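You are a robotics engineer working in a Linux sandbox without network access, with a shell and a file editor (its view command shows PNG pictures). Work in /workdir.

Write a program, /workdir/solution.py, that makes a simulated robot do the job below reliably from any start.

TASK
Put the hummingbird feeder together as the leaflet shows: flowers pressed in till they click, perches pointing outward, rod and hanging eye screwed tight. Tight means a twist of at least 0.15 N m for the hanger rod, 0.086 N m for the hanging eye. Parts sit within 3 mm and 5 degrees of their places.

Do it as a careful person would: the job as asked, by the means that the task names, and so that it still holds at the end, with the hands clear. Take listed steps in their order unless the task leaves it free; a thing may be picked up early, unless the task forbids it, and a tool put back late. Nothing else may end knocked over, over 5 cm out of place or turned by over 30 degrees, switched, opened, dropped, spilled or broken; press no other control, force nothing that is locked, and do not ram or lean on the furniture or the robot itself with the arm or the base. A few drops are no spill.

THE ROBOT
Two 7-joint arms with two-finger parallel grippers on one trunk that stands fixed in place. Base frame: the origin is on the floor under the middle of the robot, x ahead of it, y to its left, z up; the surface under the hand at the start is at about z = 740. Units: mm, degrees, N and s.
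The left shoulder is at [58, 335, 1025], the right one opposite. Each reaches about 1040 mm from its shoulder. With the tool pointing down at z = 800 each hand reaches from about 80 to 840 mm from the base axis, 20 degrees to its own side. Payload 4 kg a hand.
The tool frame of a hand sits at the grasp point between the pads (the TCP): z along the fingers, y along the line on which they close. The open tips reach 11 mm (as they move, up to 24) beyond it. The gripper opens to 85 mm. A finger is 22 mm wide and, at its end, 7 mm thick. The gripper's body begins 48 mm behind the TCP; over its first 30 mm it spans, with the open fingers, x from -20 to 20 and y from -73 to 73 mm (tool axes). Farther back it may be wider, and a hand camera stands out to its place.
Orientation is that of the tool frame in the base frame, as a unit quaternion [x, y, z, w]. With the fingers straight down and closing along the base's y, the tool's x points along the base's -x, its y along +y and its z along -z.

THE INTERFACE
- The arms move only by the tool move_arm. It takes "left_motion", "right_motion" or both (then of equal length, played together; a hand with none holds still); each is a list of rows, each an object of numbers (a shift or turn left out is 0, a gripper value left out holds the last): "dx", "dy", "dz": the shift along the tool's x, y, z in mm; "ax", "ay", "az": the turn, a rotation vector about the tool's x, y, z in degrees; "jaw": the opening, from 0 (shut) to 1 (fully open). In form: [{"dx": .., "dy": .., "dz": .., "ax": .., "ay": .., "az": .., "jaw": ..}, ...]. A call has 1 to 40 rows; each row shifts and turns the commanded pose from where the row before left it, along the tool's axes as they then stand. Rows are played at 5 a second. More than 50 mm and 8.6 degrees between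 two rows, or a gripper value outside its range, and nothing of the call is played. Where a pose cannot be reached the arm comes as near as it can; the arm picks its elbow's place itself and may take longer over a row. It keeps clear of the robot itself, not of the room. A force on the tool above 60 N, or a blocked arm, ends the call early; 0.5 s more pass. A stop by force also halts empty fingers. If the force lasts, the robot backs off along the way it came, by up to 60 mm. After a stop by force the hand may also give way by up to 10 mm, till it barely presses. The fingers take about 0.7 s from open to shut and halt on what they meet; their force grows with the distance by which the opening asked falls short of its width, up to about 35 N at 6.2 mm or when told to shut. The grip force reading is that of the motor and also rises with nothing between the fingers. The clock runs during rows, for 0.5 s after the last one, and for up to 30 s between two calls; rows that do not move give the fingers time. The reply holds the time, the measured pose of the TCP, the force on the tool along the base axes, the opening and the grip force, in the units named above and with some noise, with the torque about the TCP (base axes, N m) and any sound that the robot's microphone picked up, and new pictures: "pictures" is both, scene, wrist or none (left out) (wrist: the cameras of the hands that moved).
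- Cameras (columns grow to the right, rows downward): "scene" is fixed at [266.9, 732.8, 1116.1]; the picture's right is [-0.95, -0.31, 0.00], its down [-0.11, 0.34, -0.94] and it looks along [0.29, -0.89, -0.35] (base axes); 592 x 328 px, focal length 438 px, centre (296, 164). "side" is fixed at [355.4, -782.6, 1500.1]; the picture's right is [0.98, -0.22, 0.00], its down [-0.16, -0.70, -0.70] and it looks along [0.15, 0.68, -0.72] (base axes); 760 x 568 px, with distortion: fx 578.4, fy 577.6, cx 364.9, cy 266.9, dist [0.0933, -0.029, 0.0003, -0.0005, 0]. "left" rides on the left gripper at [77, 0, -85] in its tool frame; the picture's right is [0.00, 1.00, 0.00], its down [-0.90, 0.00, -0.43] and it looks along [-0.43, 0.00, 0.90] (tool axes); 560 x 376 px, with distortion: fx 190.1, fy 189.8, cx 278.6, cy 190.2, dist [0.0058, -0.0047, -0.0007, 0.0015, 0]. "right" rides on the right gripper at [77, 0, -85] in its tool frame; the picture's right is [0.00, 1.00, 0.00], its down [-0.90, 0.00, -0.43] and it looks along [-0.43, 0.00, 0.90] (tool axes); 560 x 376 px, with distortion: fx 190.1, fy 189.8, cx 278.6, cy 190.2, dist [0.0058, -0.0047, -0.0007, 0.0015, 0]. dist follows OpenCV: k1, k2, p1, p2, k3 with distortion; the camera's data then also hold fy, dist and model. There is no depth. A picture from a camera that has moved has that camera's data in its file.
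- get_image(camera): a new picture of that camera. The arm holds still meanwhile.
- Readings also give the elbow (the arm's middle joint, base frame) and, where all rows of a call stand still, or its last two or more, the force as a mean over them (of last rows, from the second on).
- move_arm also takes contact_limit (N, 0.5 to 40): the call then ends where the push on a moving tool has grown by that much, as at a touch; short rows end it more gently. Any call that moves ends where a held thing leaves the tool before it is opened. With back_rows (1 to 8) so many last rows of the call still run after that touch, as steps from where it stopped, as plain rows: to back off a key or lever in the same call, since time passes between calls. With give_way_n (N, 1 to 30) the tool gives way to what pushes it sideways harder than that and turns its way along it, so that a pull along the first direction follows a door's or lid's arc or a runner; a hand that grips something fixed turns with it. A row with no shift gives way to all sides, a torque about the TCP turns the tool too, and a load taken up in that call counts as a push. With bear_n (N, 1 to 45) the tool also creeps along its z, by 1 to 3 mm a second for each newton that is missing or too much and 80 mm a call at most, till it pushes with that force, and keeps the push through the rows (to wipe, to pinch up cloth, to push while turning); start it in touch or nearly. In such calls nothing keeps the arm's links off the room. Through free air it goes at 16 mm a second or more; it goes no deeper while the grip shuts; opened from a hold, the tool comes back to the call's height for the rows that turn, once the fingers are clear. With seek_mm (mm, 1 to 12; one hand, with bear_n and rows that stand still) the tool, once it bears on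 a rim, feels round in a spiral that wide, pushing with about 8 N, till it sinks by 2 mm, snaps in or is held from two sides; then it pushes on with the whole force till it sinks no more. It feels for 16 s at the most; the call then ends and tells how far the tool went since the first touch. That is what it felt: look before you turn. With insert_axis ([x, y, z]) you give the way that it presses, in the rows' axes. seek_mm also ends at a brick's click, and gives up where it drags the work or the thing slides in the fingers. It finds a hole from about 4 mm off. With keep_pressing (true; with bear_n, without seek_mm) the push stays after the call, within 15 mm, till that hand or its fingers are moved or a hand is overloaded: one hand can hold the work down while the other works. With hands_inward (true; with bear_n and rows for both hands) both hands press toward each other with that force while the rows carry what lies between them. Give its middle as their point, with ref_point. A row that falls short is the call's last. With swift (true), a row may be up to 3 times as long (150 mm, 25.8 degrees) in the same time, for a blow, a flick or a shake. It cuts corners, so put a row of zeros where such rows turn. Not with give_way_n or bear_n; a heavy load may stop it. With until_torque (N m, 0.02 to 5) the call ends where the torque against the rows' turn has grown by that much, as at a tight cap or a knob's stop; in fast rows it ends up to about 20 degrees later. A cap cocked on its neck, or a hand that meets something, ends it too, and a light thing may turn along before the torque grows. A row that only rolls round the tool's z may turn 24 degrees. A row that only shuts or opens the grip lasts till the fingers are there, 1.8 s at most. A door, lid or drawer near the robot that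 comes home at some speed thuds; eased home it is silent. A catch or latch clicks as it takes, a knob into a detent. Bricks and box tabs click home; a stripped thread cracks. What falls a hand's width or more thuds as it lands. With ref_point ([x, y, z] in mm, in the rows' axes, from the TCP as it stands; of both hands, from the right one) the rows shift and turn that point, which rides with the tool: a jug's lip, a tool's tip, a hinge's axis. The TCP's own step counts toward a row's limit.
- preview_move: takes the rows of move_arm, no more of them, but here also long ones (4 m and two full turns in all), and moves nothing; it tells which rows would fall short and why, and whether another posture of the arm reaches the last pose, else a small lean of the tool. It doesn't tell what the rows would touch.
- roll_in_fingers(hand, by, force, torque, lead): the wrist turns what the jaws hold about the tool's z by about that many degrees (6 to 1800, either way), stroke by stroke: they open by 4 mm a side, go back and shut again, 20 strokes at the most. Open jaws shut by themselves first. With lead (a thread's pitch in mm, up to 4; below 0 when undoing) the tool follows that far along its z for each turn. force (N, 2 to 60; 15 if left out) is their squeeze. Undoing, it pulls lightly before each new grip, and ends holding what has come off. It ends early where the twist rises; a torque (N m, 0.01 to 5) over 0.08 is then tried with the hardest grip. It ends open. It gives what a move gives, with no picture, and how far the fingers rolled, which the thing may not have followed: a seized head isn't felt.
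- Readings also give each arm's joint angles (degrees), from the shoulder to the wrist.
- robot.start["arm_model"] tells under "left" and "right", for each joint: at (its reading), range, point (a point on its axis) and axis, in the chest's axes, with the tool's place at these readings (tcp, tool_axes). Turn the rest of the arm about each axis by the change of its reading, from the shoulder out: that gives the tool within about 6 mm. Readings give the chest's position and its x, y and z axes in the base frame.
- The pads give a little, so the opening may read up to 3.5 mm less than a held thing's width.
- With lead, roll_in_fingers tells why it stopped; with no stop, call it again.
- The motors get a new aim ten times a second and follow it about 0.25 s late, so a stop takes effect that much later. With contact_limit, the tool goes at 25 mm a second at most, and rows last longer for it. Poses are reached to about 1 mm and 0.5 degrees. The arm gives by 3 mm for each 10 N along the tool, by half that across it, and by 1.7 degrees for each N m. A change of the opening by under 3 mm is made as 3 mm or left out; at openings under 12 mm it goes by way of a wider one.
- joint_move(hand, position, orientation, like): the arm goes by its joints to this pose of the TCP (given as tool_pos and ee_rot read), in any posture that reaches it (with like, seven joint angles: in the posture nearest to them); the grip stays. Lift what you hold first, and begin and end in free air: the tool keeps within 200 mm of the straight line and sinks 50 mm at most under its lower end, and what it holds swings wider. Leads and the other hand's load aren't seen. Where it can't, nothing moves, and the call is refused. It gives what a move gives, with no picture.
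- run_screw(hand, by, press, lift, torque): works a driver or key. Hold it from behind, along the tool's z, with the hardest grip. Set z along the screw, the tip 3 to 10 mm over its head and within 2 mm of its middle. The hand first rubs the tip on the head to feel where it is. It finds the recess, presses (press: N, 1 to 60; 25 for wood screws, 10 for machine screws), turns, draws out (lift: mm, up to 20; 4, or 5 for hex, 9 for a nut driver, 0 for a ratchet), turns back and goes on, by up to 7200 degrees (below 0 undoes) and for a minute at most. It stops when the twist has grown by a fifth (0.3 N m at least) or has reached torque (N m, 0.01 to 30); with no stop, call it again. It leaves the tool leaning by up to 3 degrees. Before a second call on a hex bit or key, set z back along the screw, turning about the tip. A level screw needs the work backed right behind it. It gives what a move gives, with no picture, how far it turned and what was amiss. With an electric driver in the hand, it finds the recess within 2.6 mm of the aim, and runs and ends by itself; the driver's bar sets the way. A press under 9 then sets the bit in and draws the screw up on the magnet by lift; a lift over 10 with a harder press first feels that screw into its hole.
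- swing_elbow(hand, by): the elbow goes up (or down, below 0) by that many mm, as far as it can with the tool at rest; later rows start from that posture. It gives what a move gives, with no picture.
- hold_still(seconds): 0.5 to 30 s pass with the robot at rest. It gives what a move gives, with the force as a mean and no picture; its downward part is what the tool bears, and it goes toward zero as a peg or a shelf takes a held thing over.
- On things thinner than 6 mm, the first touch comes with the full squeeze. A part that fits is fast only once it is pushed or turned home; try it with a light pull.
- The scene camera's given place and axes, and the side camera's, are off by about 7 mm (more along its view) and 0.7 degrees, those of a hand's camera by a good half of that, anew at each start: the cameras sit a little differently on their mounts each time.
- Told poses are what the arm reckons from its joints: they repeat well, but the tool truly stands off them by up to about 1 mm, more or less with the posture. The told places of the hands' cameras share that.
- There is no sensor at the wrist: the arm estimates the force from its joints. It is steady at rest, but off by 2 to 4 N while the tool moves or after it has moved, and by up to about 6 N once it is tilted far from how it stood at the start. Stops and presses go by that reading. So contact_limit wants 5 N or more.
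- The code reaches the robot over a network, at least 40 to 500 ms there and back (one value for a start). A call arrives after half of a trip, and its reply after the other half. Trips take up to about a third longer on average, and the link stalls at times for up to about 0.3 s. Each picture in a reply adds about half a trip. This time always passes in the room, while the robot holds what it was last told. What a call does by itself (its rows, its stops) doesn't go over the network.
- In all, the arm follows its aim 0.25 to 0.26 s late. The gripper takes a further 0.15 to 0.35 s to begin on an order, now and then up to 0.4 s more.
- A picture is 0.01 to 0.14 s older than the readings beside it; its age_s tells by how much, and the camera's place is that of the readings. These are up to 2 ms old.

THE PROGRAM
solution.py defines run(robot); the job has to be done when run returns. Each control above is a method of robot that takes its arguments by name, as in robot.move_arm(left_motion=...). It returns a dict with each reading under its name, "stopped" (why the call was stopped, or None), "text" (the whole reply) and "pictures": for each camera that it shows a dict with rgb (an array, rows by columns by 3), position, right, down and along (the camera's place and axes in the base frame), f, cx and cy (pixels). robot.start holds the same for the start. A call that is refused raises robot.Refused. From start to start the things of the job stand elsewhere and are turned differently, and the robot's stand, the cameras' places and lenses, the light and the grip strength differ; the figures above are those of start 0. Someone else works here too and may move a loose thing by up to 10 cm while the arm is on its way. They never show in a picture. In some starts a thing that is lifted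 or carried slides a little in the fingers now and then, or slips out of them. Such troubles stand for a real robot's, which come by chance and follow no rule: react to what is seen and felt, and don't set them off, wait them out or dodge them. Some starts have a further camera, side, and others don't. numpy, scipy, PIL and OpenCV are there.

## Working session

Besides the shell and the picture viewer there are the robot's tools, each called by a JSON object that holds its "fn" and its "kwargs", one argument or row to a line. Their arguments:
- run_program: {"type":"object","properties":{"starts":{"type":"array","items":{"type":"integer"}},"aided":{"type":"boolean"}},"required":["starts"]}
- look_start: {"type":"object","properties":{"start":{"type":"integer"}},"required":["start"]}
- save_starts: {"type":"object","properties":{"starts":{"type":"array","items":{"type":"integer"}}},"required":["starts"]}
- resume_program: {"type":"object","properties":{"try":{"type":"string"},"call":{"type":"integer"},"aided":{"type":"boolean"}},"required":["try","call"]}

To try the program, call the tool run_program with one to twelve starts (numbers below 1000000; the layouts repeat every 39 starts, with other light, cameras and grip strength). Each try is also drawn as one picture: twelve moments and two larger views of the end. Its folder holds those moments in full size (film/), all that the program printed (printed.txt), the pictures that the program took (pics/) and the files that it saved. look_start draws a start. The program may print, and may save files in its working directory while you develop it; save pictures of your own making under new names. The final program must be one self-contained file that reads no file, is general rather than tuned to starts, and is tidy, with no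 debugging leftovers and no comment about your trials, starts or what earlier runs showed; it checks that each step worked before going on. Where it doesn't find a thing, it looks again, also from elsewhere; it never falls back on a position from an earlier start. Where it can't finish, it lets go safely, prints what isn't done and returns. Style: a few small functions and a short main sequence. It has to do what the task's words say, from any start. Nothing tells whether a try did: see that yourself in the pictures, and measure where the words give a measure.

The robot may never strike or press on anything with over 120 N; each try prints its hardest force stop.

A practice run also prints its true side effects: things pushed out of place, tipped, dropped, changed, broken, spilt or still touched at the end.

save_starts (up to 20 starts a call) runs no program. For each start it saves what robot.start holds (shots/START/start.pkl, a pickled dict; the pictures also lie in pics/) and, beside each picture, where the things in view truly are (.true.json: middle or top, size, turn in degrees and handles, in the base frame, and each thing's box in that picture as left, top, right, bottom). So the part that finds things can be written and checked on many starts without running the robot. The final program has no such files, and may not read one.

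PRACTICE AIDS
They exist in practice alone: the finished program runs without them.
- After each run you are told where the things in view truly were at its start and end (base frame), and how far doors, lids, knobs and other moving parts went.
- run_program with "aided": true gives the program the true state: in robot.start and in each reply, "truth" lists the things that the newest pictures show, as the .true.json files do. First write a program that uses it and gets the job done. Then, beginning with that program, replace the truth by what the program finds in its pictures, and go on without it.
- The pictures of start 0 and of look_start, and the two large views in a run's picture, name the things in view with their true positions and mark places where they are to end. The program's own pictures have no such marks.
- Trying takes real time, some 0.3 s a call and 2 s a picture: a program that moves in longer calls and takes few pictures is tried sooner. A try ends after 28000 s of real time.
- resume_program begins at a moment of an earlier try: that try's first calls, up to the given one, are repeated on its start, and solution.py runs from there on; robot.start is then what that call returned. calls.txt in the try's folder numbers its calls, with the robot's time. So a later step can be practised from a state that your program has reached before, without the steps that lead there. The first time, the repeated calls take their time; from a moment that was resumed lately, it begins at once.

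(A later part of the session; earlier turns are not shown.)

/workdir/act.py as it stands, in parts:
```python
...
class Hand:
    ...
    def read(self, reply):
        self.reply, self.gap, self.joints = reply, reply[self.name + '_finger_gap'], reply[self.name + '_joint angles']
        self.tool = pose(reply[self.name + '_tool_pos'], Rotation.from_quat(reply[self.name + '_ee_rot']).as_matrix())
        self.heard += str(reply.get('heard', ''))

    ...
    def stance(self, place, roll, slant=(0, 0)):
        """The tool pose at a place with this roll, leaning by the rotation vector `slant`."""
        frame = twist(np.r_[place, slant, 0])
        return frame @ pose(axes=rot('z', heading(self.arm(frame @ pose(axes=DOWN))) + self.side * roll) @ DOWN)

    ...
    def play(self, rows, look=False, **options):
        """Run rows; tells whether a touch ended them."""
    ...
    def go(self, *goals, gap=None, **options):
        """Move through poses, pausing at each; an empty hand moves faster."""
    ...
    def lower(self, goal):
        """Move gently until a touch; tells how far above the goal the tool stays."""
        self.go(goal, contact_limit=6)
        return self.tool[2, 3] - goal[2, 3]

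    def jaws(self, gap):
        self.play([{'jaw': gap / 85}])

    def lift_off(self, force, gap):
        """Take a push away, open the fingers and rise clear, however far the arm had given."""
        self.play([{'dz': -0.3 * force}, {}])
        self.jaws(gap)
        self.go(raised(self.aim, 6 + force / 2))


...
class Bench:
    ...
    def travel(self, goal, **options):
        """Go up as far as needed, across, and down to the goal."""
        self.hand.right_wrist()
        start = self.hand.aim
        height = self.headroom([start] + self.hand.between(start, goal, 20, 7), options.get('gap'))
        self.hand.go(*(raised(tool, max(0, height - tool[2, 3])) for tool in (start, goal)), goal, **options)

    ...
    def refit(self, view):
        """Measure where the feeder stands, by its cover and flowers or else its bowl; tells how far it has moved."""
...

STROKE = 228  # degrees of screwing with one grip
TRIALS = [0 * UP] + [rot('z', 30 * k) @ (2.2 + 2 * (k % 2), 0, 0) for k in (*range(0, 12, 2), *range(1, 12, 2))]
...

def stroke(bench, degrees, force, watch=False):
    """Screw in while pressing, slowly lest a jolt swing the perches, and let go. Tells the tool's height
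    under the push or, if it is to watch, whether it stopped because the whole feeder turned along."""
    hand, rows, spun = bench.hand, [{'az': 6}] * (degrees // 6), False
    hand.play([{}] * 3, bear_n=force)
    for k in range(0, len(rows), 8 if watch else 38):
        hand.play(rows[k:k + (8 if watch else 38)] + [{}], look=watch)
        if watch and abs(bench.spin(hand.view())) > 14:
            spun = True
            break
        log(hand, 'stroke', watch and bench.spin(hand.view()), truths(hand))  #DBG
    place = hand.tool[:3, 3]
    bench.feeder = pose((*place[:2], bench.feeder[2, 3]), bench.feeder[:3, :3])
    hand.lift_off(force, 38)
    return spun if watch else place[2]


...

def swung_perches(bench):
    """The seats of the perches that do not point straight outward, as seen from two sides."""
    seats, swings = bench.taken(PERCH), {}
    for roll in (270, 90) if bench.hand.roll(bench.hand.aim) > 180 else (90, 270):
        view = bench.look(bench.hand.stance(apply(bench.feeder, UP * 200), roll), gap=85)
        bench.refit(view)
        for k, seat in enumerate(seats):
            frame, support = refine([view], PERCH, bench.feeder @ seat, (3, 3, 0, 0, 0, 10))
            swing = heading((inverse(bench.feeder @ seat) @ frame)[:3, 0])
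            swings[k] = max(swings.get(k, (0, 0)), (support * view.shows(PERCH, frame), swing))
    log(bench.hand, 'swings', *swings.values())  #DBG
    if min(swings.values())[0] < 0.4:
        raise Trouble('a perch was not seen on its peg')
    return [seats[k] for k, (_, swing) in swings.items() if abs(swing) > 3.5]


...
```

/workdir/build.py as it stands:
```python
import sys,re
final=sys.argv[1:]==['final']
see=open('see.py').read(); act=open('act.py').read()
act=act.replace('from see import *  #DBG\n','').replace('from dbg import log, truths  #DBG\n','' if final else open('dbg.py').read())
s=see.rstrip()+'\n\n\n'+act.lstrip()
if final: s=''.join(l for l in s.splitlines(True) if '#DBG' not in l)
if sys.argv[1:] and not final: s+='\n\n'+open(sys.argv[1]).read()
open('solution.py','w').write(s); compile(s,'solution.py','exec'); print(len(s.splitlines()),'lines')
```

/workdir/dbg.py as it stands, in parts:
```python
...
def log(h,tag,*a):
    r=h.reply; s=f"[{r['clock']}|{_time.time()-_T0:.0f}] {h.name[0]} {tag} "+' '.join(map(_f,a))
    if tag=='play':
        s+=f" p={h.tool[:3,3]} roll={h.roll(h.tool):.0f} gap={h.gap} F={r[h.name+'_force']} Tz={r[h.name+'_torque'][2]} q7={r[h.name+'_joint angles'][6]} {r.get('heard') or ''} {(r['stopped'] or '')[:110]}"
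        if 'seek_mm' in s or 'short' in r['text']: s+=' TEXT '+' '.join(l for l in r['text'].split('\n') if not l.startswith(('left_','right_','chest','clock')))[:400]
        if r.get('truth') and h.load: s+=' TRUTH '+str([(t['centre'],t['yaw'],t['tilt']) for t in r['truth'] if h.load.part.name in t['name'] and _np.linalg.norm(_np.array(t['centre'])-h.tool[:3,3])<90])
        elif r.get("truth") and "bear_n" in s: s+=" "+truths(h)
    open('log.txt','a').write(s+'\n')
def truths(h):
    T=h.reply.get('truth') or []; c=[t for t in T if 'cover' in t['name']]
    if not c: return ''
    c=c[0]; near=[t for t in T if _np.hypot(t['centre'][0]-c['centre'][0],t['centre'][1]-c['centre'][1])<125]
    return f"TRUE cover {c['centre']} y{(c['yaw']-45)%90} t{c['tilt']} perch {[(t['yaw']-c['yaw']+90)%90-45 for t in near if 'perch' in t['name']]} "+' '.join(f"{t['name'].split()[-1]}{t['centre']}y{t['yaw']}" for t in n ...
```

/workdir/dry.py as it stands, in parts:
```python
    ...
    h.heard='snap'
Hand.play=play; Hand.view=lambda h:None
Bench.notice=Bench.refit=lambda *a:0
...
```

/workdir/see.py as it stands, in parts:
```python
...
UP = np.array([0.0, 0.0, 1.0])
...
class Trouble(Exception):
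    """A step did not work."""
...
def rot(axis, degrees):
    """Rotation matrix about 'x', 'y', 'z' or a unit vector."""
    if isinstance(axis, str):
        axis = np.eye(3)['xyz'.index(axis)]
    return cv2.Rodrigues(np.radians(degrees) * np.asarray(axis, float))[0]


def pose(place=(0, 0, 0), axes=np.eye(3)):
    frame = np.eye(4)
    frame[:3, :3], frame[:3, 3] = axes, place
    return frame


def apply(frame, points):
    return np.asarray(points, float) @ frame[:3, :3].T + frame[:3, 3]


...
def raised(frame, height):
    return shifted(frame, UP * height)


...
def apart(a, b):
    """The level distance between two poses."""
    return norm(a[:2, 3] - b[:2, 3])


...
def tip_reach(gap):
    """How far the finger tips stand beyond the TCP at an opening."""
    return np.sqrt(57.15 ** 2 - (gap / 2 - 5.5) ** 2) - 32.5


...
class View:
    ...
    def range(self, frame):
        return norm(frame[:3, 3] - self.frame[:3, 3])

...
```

```bash
cd /workdir; sed 's/  */ /g; s/.swift.: [A-Za-z]*//; s/\.0\b//g' runs/022_start10/log.txt | cut -c1-260
```

```text
[409.1|2] l plan cost 0.5 left rod[413. 244. 740.] y0 t0 s1.00 w5.4 hc0 lean 0 roll 284 -> [436. 3. 806.] t0 seat
[409.1|2] l joints [43.70; 50.20; -17.90; 126.50; -105.10; -64.90; 0.60] [297.00; 112.10; 1295.00]
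[411.2|5] l play 6 {} [-0.06 -0.73 -0.24 0.04 -0.02 -0.09] p=[ 399. 227.6 1070.1] roll=288 gap=20.5 F=[-1.5, 0.4, 0.4] Tz=-0.42 q7=50.3 
[420.7|19] l unflipped [-24.80; 10.70; -49.50; 94.20; 8.30; 78.70; -8.30] clock: 420.7
left_tool_pos: [399.3, 227.3, 1070]
left_ee_rot: [0.988, -0.152, 0.002, 0]
left_force: [-2.9, -0.4, 1.7]
left_torque: [0.15, -0.24, -0.2]
left_finger_gap: 20.5
left_grip_force: 0
left_joint angles: [-24.8, 10.7, -49.5, 94.2, 8.3, 78.7, -8.3]
left_elbow: [122.9, 368.1, 1439.1]
righ
[423.6|24] l play 10 {, 'pictures': 'wrist'} [ 0.12 -0. -0.3 0.16 -0. 0.08] p=[343. 205.4 956.2] roll=294 gap=31.2 F=[-0.4, 2.3, 1.3] Tz=-0.01 q7=-109.1 
[423.6|24] l joints [45.20; 6.70; 24.20; 118.10; -3.40; 56.00; -109.10] [100.20; 297.90; 1441.90]
[425.2|27] l play 4 {, 'pictures': 'wrist'} [ 0.62 -0.3 -0.1 0.16 -0. 0.16] p=[412.7 205.9 931. ] roll=290 gap=31.2 F=[-1.2, 1.1, -0.8] Tz=-0.07 q7=-99.3 
[425.2|29] l notice [rod[413.3 244.8 740. ] y1 t0 s0.86; eye[658. 120.1 751.7] y62 t90 s0.73] [leaflet[900. 0. 740.] y0 t0 s1.00]
[425.2|29] l plan cost 1 left rod[413.3 244.8 740. ] y1 t0 s0.86 w5.4 hc0 lean 0 roll 285 -> [436. 3. 806.] t0 seat
[425.2|29] l joints [38.60; 17.40; 24.90; 110.40; -9.00; 54.20; -99.30] [164.00; 255.00; 1425.90]
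[428.6|33] l play 5 {} [ 0.31 -0.83 0.08 0.24 0.08 -0.15] p=[412.5 245.1 898. ] roll=285 gap=31.2 F=[-0.2, 2, -0.3] Tz=0.04 q7=-92.7 
[431.2|39] l play 3 {'contact_limit': 6, } [ 0. -0.44 -0.32 0.24 0.08 -0.15] p=[412.9 244.8 857.9] roll=285 gap=31.2 F=[-0.9, 3.2, 1.5] Tz=-0.04 q7=-89.7 
[432.6|41] l play 1 {} [-0. -0.21 -0.22 0.01 0.06 -0.1 ] p=[413. 244.8 857.9] roll=286 gap=5.7 F=[-0.3, 3.1, 1.7] Tz=-0.05 q7=-89.7 
[432.6|42] l joints [31.20; 24.00; 23.40; 118.30; -14.30; 40.50; -89.70] [212.00; 244.80; 1408.00]
[435.8|49] l play 12 {, 'pictures': 'wrist'} [-0.16 -0.2 -0.3 -0.18 -0.18 -0.09] p=[435.7 2.8 952.2] roll=292 gap=5.7 F=[-1.2, 1.4, -1.3] Tz=0.13 q7=-104.6 TRUTH [([435, 1, 899], -163, 0)]
[435.8|49] l refit [-0. 0.3 0. 0. 0. 0.28] 1.00 [435.75 3.16] 31.08 TRUE cover [435, 1, 783] y31 t0 perch [1, 1, -1, 0] rod[435, 1, 899]y-163
[437.2|52] l play 3 {} [-0.04 -0.28 0.3 -0.08 -0.11 0.19] p=[435.5 3.2 936.6] roll=292 gap=5.7 F=[-1, 1.9, -0.7] Tz=0.05 q7=-104.3 TRUTH [([435, 2, 883], -163, 0)]
[438.6|56] l play 3 {'contact_limit': 6, } [-0.68 0.21 -9.8 -0.02 -0.2 0.19] p=[435.8 2.4 929.7] roll=292 gap=5.7 F=[-3.3, 3.3, -0.3] Tz=0.08 q7=-104.1 stopped in row 1 (left hand): the force on the tool changed by as much as was asked; the commanded pose now 
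[438.6|56] l inserted rod 5.80 [0. 0. 0.]
[439.8|60] l play 3 {'bear_n': 8} [ 0.13 0.06 -0. -0.25 -0.04 0. ] p=[435.9 2.5 929.7] roll=292 gap=5.7 F=[-3.4, 3.6, 7.6] Tz=0.11 q7=-104.1 TRUE cover [435, 1, 783] y31 t0 perch [1, 1, -1, 0] rod[435, 1, 876]y-163
[442.2|74] l play 9 {'pictures': 'wrist'} [ 0.33 1.01 -1.68 0.25 0.11 -0.15] p=[436.6 1.7 929.1] roll=245 gap=5.3 F=[-0.4, 0.6, 7.7] Tz=-0.12 q7=-62.3 
[442.2|74] l stroke -3 TRUE cover [435, 1, 783] y31 t0 perch [1, 1, -1, 0] rod[435, 1, 876]y160
[444.9|86] l play 9 {'pictures': 'wrist'} [-0.15 0.62 0.1 0.02 0.04 -0.22] p=[436.2 1.2 929. ] roll=197 gap=5.7 F=[0.3, 1, 5.2] Tz=-0.23 q7=-20.6 
[444.9|87] l stroke -3 TRUE cover [435, 2, 784] y31 t0 perch [1, 0, -1, 0] rod[435, 2, 876]y113
[447.4|96] l play 9 {'pictures': 'wrist'} [ 0.58 1. 0.17 -0.25 -0.01 0.25] p=[435.7 0.7 928.9] roll=149 gap=5.7 F=[-1.8, -1.2, 4.9] Tz=-0.02 q7=21.7 
[447.4|96] l stroke 1 TRUE cover [435, 2, 784] y30 t0 perch [2, 1, 0, 0] rod[435, 2, 876]y66
[450|105] l play 9 {'pictures': 'wrist'} [ 0.72 1.02 0.12 -0.15 0.28 -0.06] p=[435. 1.2 928.9] roll=101 gap=5.7 F=[-1.7, -0.2, 8.1] Tz=-0.2 q7=63.2 
[450|105] l stroke 0 TRUE cover [435, 2, 784] y30 t0 perch [1, 1, 0, 0] rod[435, 3, 876]y19
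[452.2|115] l play 7 {'pictures': 'wrist'} [ 0.81 0.82 0.29 -0.08 0.18 0.35] p=[434.8 1.7 928.7] roll=64 gap=5.7 F=[-5.7, 1.4, 8.9] Tz=-0.17 q7=94.4 
[452.2|115] l stroke 0 TRUE cover [435, 3, 784] y30 t0 perch [1, 0, -1, 0] rod[436, 2, 876]y-17
[453.4|119] l play 2 {} [ 0.64 0.93 2.9 -0.17 0.1 0.24] p=[434.6 2. 928.4] roll=64 gap=5.7 F=[-4.3, 1.2, 5.3] Tz=-0.19 q7=94.4 
[455.3|124] l play 1 {} [ 0.22 -0.01 0. -0. -0. 0. ] p=[434.4 1.9 928.4] roll=64 gap=38 F=[-2.8, 2, 2] Tz=-0.18 q7=94.3 
[456.5|127] l play 3 {} [-0.95 0.28 1.5 0.11 0.02 0. ] p=[435.3 2.6 936.9] roll=64 gap=38 F=[-2, 2.2, -0.2] Tz=-0.26 q7=94.8 
[460.9|135] l play 17 {, 'pictures': 'wrist'} [ 2.15 0.16 0.7 -0.32 0.05 -0.35] p=[435.6 3.7 897.8] roll=294 gap=38 F=[-1, 2.4, 0.2] Tz=-0.18 q7=-81.2 
[460.9|135] l refit [1.66 2.25 0. 0. 0. 3.46] 1.00 [435.3 4.45] 29.54 TRUE cover [435, 3, 783] y29 t0 perch [2, 1, 0, 1] rod[435, 3, 876]y-17
[462.3|137] l play 3 {} [-0.01 -0.21 0.1 0.16 -0.02 0.16] p=[435.1 4.5 896.4] roll=294 gap=38 F=[-1.3, 0.8, 0.6] Tz=-0.14 q7=-81 
[463.4|140] l play 3 {'contact_limit': 6, } [-0.64 0.14 -9.9 -0.05 0.01 0.11] p=[435.2 3.8 892.4] roll=294 gap=38 F=[-1.2, 2, 0.7] Tz=-0.06 q7=-80.9 stopped in row 1 (left hand): the force on the tool changed by as much as was asked; the commanded pose now li
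[464.8|144] l play 1 {} [ 0.13 0.07 0. -0. -0. -0. ] p=[435.3 3.9 892.4] roll=294 gap=17.1 F=[-1.6, 1.7, 1.2] Tz=-0.08 q7=-80.9 
[466|148] l play 3 {'bear_n': 14} [ 0.02 0.49 0.1 -0.02 -0.16 -0. ] p=[435.7 3.7 892.3] roll=294 gap=17.5 F=[-4.6, 3.8, 14.9] Tz=-0.09 q7=-80.9 TRUE cover [435, 3, 783] y30 t0 perch [1, 0, -1, 0] rod[435, 2, 876]y-17
[474.4|177] l play 39 {} [ 2.4 -0.66 -3.57 -0.09 0.23 -0.12] p=[433.8 2.1 891.4] roll=66 gap=17.1 F=[-4.6, -0.7, 9.9] Tz=-0.1 q7=112.7 
[474.4|177] l stroke False TRUE cover [436, 3, 783] y29 t0 perch [1, 1, 0, 0] rod[435, 3, 875]y116
[475.4|180] l play 2 {} [-0.13 0.27 4. 0. 0. 0. ] p=[433.8 2.4 891.6] roll=66 gap=17.1 F=[-3.2, -1.7, 3.4] Tz=-0.09 q7=112.7 
[477.1|184] l play 1 {} [ 0.22 -0.01 0.1 -0.11 -0.02 0. ] p=[433.6 2.3 891.5] roll=66 gap=38.4 F=[-2.1, 0.4, 0.2] Tz=-0.16 q7=112.5 
[478.2|186] l play 3 {} [-1.83 0.96 1.97 -0.08 -0.02 -0. ] p=[435. 4. 902.6] roll=66 gap=38.4 F=[-2.7, 0.7, 0.4] Tz=-0.01 q7=112.7 
[478.2|186] l rod 4.90
[482.7|193] l play 17 {, 'pictures': 'wrist'} [ 0.22 0.35 0.5 -0.11 0.35 0.18] p=[434.2 2.2 898. ] roll=294 gap=38.4 F=[-2.5, 1.7, -0.6] Tz=-0.11 q7=-74.4 
[482.7|193] l refit [ 3.26 1.06 0. 0. 0. -0.05] 1.00 [436.11 4.62] 29.48 TRUE cover [436, 3, 783] y29 t0 perch [2, 1, 0, 1] rod[435, 3, 875]y116
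[484.1|196] l play 3 {} [-0.03 -0.01 0.5 -0.08 0.24 0.13] p=[436.1 4.6 896. ] roll=294 gap=38.4 F=[-0.1, 0.4, -0.4] Tz=0.08 q7=-73.9 
[485.2|199] l play 3 {'contact_limit': 6, } [-0.03 -0.09 -9.1 -0.05 0.17 0.09] p=[436. 4.6 891.6] roll=294 gap=38.4 F=[-3.4, -0.4, 2.1] Tz=-0.05 q7=-73.8 stopped in row 1 (left hand): the force on the tool changed by as much as was asked; the commanded pose no
[486.6|204] l play 1 {} [ 0.1 -0.03 -0.1 0. 0. -0. ] p=[436. 4.7 891.7] roll=294 gap=17.1 F=[-2.9, -0.1, 1.1] Tz=-0.06 q7=-73.8 
[487.8|208] l play 3 {'bear_n': 14} [ 0.06 0.29 0.03 -0.19 -0.14 -0. ] p=[436.3 4.6 891.6] roll=294 gap=17.1 F=[-5.7, 1.3, 14.7] Tz=-0.06 q7=-73.7 TRUE cover [436, 3, 783] y29 t0 perch [2, 1, 0, 1] rod[436, 3, 875]y116
[496.2|235] l play 39 {} [ 1.87 -1.46 -3.72 0.05 0.5 0.17] p=[435.2 2.5 890.9] roll=65 gap=17.1 F=[-6.1, 2.1, 9.5] Tz=-0.09 q7=121.2 
[496.2|235] l stroke False TRUE cover [437, 4, 784] y29 t0 perch [1, 1, 0, 0] rod[437, 3, 875]y-112
[497.2|238] l play 2 {} [-0.21 0.23 4.1 -0. 0. 0. ] p=[435.3 2.8 891. ] roll=65 gap=17.1 F=[-3.6, 1.5, 3.7] Tz=-0.14 q7=121.2 
[498.9|241] l play 1 {} [ 0.18 0.08 0.1 0.14 -0.09 0. ] p=[435.1 2.8 890.9] roll=65 gap=38.4 F=[-1.7, 2.7, 0.4] Tz=-0.12 q7=121 
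[500.1|243] l play 3 {} [-1.73 1.76 2.06 -0.17 -0.47 -0.47] p=[436.1 5.1 901.9] roll=66 gap=38.4 F=[-1, 0.8, 0.8] Tz=-0.13 q7=120.2 
[500.1|243] l rod 4.40
[504.5|250] l play 17 {, 'pictures': 'wrist'} [-0.23 0.28 -0.4 0.2 -0.28 0.07] p=[435.4 2.2 898.9] roll=294 gap=38.4 F=[-2.5, 2.2, 0.7] Tz=-0.1 q7=-69 
[504.5|250] l refit [2.95 2.26 0. 0. 0. 1.36] 1.00 [436.78 5.87] 28.84 TRUE cover [437, 4, 783] y29 t0 perch [1, 0, -1, 0] rod[436, 4, 875]y-112
[505.9|252] l play 3 {} [ 0.54 0.27 -0. 0.17 -0.03 0.14] p=[437.2 6.3 896.5] roll=293 gap=38.4 F=[-0.8, 1.7, 1.2] Tz=0.01 q7=-68.3 
[507.1|255] l play 3 {'contact_limit': 6, } [-0.23 0.18 -8.6 0.12 -0.02 0.1 ] p=[436.9 5.6 891.1] roll=293 gap=38.4 F=[-3.2, 2.6, 1.3] Tz=-0.03 q7=-68.2 stopped in row 1 (left hand): the force on the tool changed by as much as was asked; the commanded pose now
[508.6|259] l play 1 {} [ 0.06 -0.13 0. 0. 0. 0. ] p=[436.8 5.7 891.1] roll=293 gap=17.1 F=[-2.9, 2.4, 0.7] Tz=-0.03 q7=-68.2 
[509.8|263] l play 3 {'bear_n': 14} [ 0.04 0.23 0.1 -0.12 -0.23 0. ] p=[437.1 5.6 891. ] roll=293 gap=17.1 F=[-5.3, 3.8, 14] Tz=-0.03 q7=-68.1 TRUE cover [437, 4, 783] y29 t0 perch [1, 0, -1, 0] rod[436, 4, 875]y-112
[518.2|284] l play 39 {} [ 2.36 -1.34 -3.38 -0.01 -0.04 0.1 ] p=[435.5 3.4 890.2] roll=65 gap=17.1 F=[-3.8, 2.6, 14.3] Tz=-0.17 q7=128.7 
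[518.2|284] l stroke False TRUE cover [437, 4, 784] y29 t0 perch [1, 0, -1, 0] rod[437, 4, 874]y20
[519.2|287] l play 2 {} [-0.57 0.29 4. 0.09 0.14 -0. ] p=[435.9 3.9 890.4] roll=65 gap=17.1 F=[-1.3, 1.1, 5.4] Tz=-0.18 q7=128.9 
[520.8|290] l play 1 {} [-0.05 -0.13 0. -0.09 -0.14 0. ] p=[436. 3.8 890.4] roll=65 gap=38 F=[0.4, 2.7, 1.6] Tz=-0.15 q7=128.6 
[522|291] l play 3 {} [-1.39 0.96 1.99 -0.06 -0.1 -0. ] p=[436.8 5.3 901.4] roll=65 gap=38 F=[-1.4, 1.4, -1.1] Tz=-0.11 q7=128.4 
[522|291] l rod 3.70
[526.5|297] l play 17 {, 'pictures': 'wrist'} [ 0.42 -0.34 0.6 -0.04 0.25 0.17] p=[435.3 3.9 897.9] roll=294 gap=38 F=[-2, 2, 0.7] Tz=0.03 q7=-66.4 
[526.5|298] l refit [ 3.27 1.43 0. 0. 0. -1.31] 1.00 [437.62 6.26] 28.53 TRUE cover [438, 4, 783] y29 t0 perch [1, 0, -1, 0] rod[437, 4, 874]y20
[527.9|299] l play 3 {} [ 0.31 0.19 0.7 -0.03 0.18 0.12] p=[437.9 6.5 895.8] roll=294 gap=38 F=[-1.6, 0.4, 0.8] Tz=-0.04 q7=-65.9 
```

```bash
cd /workdir && python - <<'E'
a=open('act.py').read()
def rep(t,old,new,n=1):
    assert t.count(old)==n,(t.count(old),old)
    return t.replace(old,new)
i,j=a.index('def stroke(bench'),a.index('def swung_perches')
a=a[:i]+'''def screwing(degrees):
    """Rows that screw in, slowly lest a jolt swing the perches."""
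    return [{'az': 45 / 7}] * (degrees * 7 // 45) + [{}]


def stroke(hand, degrees, force):
    """Screw in while pressing, and let go; tells the tool's height under the push."""
    hand.play([{}] * 3, bear_n=force)
    hand.play(screwing(degrees))
    height = hand.tool[2, 3]
    hand.lift_off(force, 38)
    return height


def turn_back(bench, height, degrees):
    """Centre the open fingers on the feeder, ready for a stroke; tells how far the feeder has turned."""
    hand = bench.hand
    tool = hand.stance(apply(bench.feeder, UP * height), 180 + hand.side * degrees / 2)
    if apart(hand.aim, tool) > 8:
        bench.travel(tool, gap=38)
    hand.go(tool, look=True)
    view = hand.view()
    spin = bench.spin(view)
    bench.feeder = bench.feeder @ pose(axes=rot('z', spin))
    bench.refit(view)
    hand.go(pose(apply(bench.feeder, UP * (height - 2)), hand.aim[:3, :3]))
    return spin


def screw_rod(bench, seat):
    """Turn the rod by its collar with the palm on its top until it sinks no more, then hard."""
    hand, palm, heights = bench.hand, seat[2, 3] + 128.5 - 48, [20] * 3
    if hand.gap < 10:
        stroke(hand, STROKE, 8)
    for _ in range(18):
        spin = turn_back(bench, palm + heights[-1] + 7, STROKE)
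        seated = pose(apply(bench.feeder, UP * palm), hand.aim[:3, :3])
        touched = hand.lower(raised(seated, -4)) > 2
        hand.jaws(0)
        if not (touched and 14 < hand.gap < 20):
            raise Trouble('the rod does not stand on the stud')
        if heights[-1] < 1.2 and (abs(spin) > 15 or heights[-3] - heights[-1] < 0.5):
            stroke(hand, 90, 30)
            turn_back(bench, palm + 20, 0)
            return
        heights.append(stroke(hand, STROKE, 14) - seated[2, 3])
        log(hand, 'rod', heights[-1])  #DBG
    raise Trouble('the rod does not screw down')


def turns_along(bench):
    """Screw on by an eighth of a turn; tells whether the whole feeder has turned with the hand."""
    bench.hand.play(screwing(45), look=True)
    log(bench.hand, 'eye', bench.spin(bench.hand.view()), truths(bench.hand))  #DBG
    return abs(bench.spin(bench.hand.view())) > 14


def screw_eye(bench, seat):
    """Turn the eye until the whole feeder, pressed on the table, turns along."""
    hand, ring = bench.hand, seat[2, 3] + 18 + tip_reach(4.2)
    for degrees in (STROKE, 360 - STROKE) * 8:  # the way back is half a turn, to meet the ring's plane again
        if hand.gap > 10:
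            turn_back(bench, ring + 3, degrees)
            hand.jaws(0)
        if not 2 < hand.gap < 10:
            raise Trouble('the eye does not sit on the rod')
        hand.play([{}] * 3, bear_n=10)
        tight = any(turns_along(bench) for _ in range(degrees // 45))
        hand.lift_off(10, 38)
        if tight:
            turn_back(bench, ring + 30, 0)
            return
    raise Trouble('the eye does not screw down')


'''+a[j:]
a=rep(a,"STROKE = 228 ","STROKE = 225 ")
open('act.py','w').write(a)
E
sed -i 's/^Hand.play=play; /Hand.play=play; Hand.right_wrist=lambda h:None; /' dry.py; python dry.py 10 12 3 2>&1 | tail -5 | cut -c1-400; python build.py
```

```text
10 42+33s cpu1 z871 site138 FAIL cover the cover did not go in []
12 42+34s cpu1 z871 site101 FAIL cover the cover did not go in []
3 42+30s cpu1 z871 site137 FAIL cover the cover did not go in []
1407 lines
```

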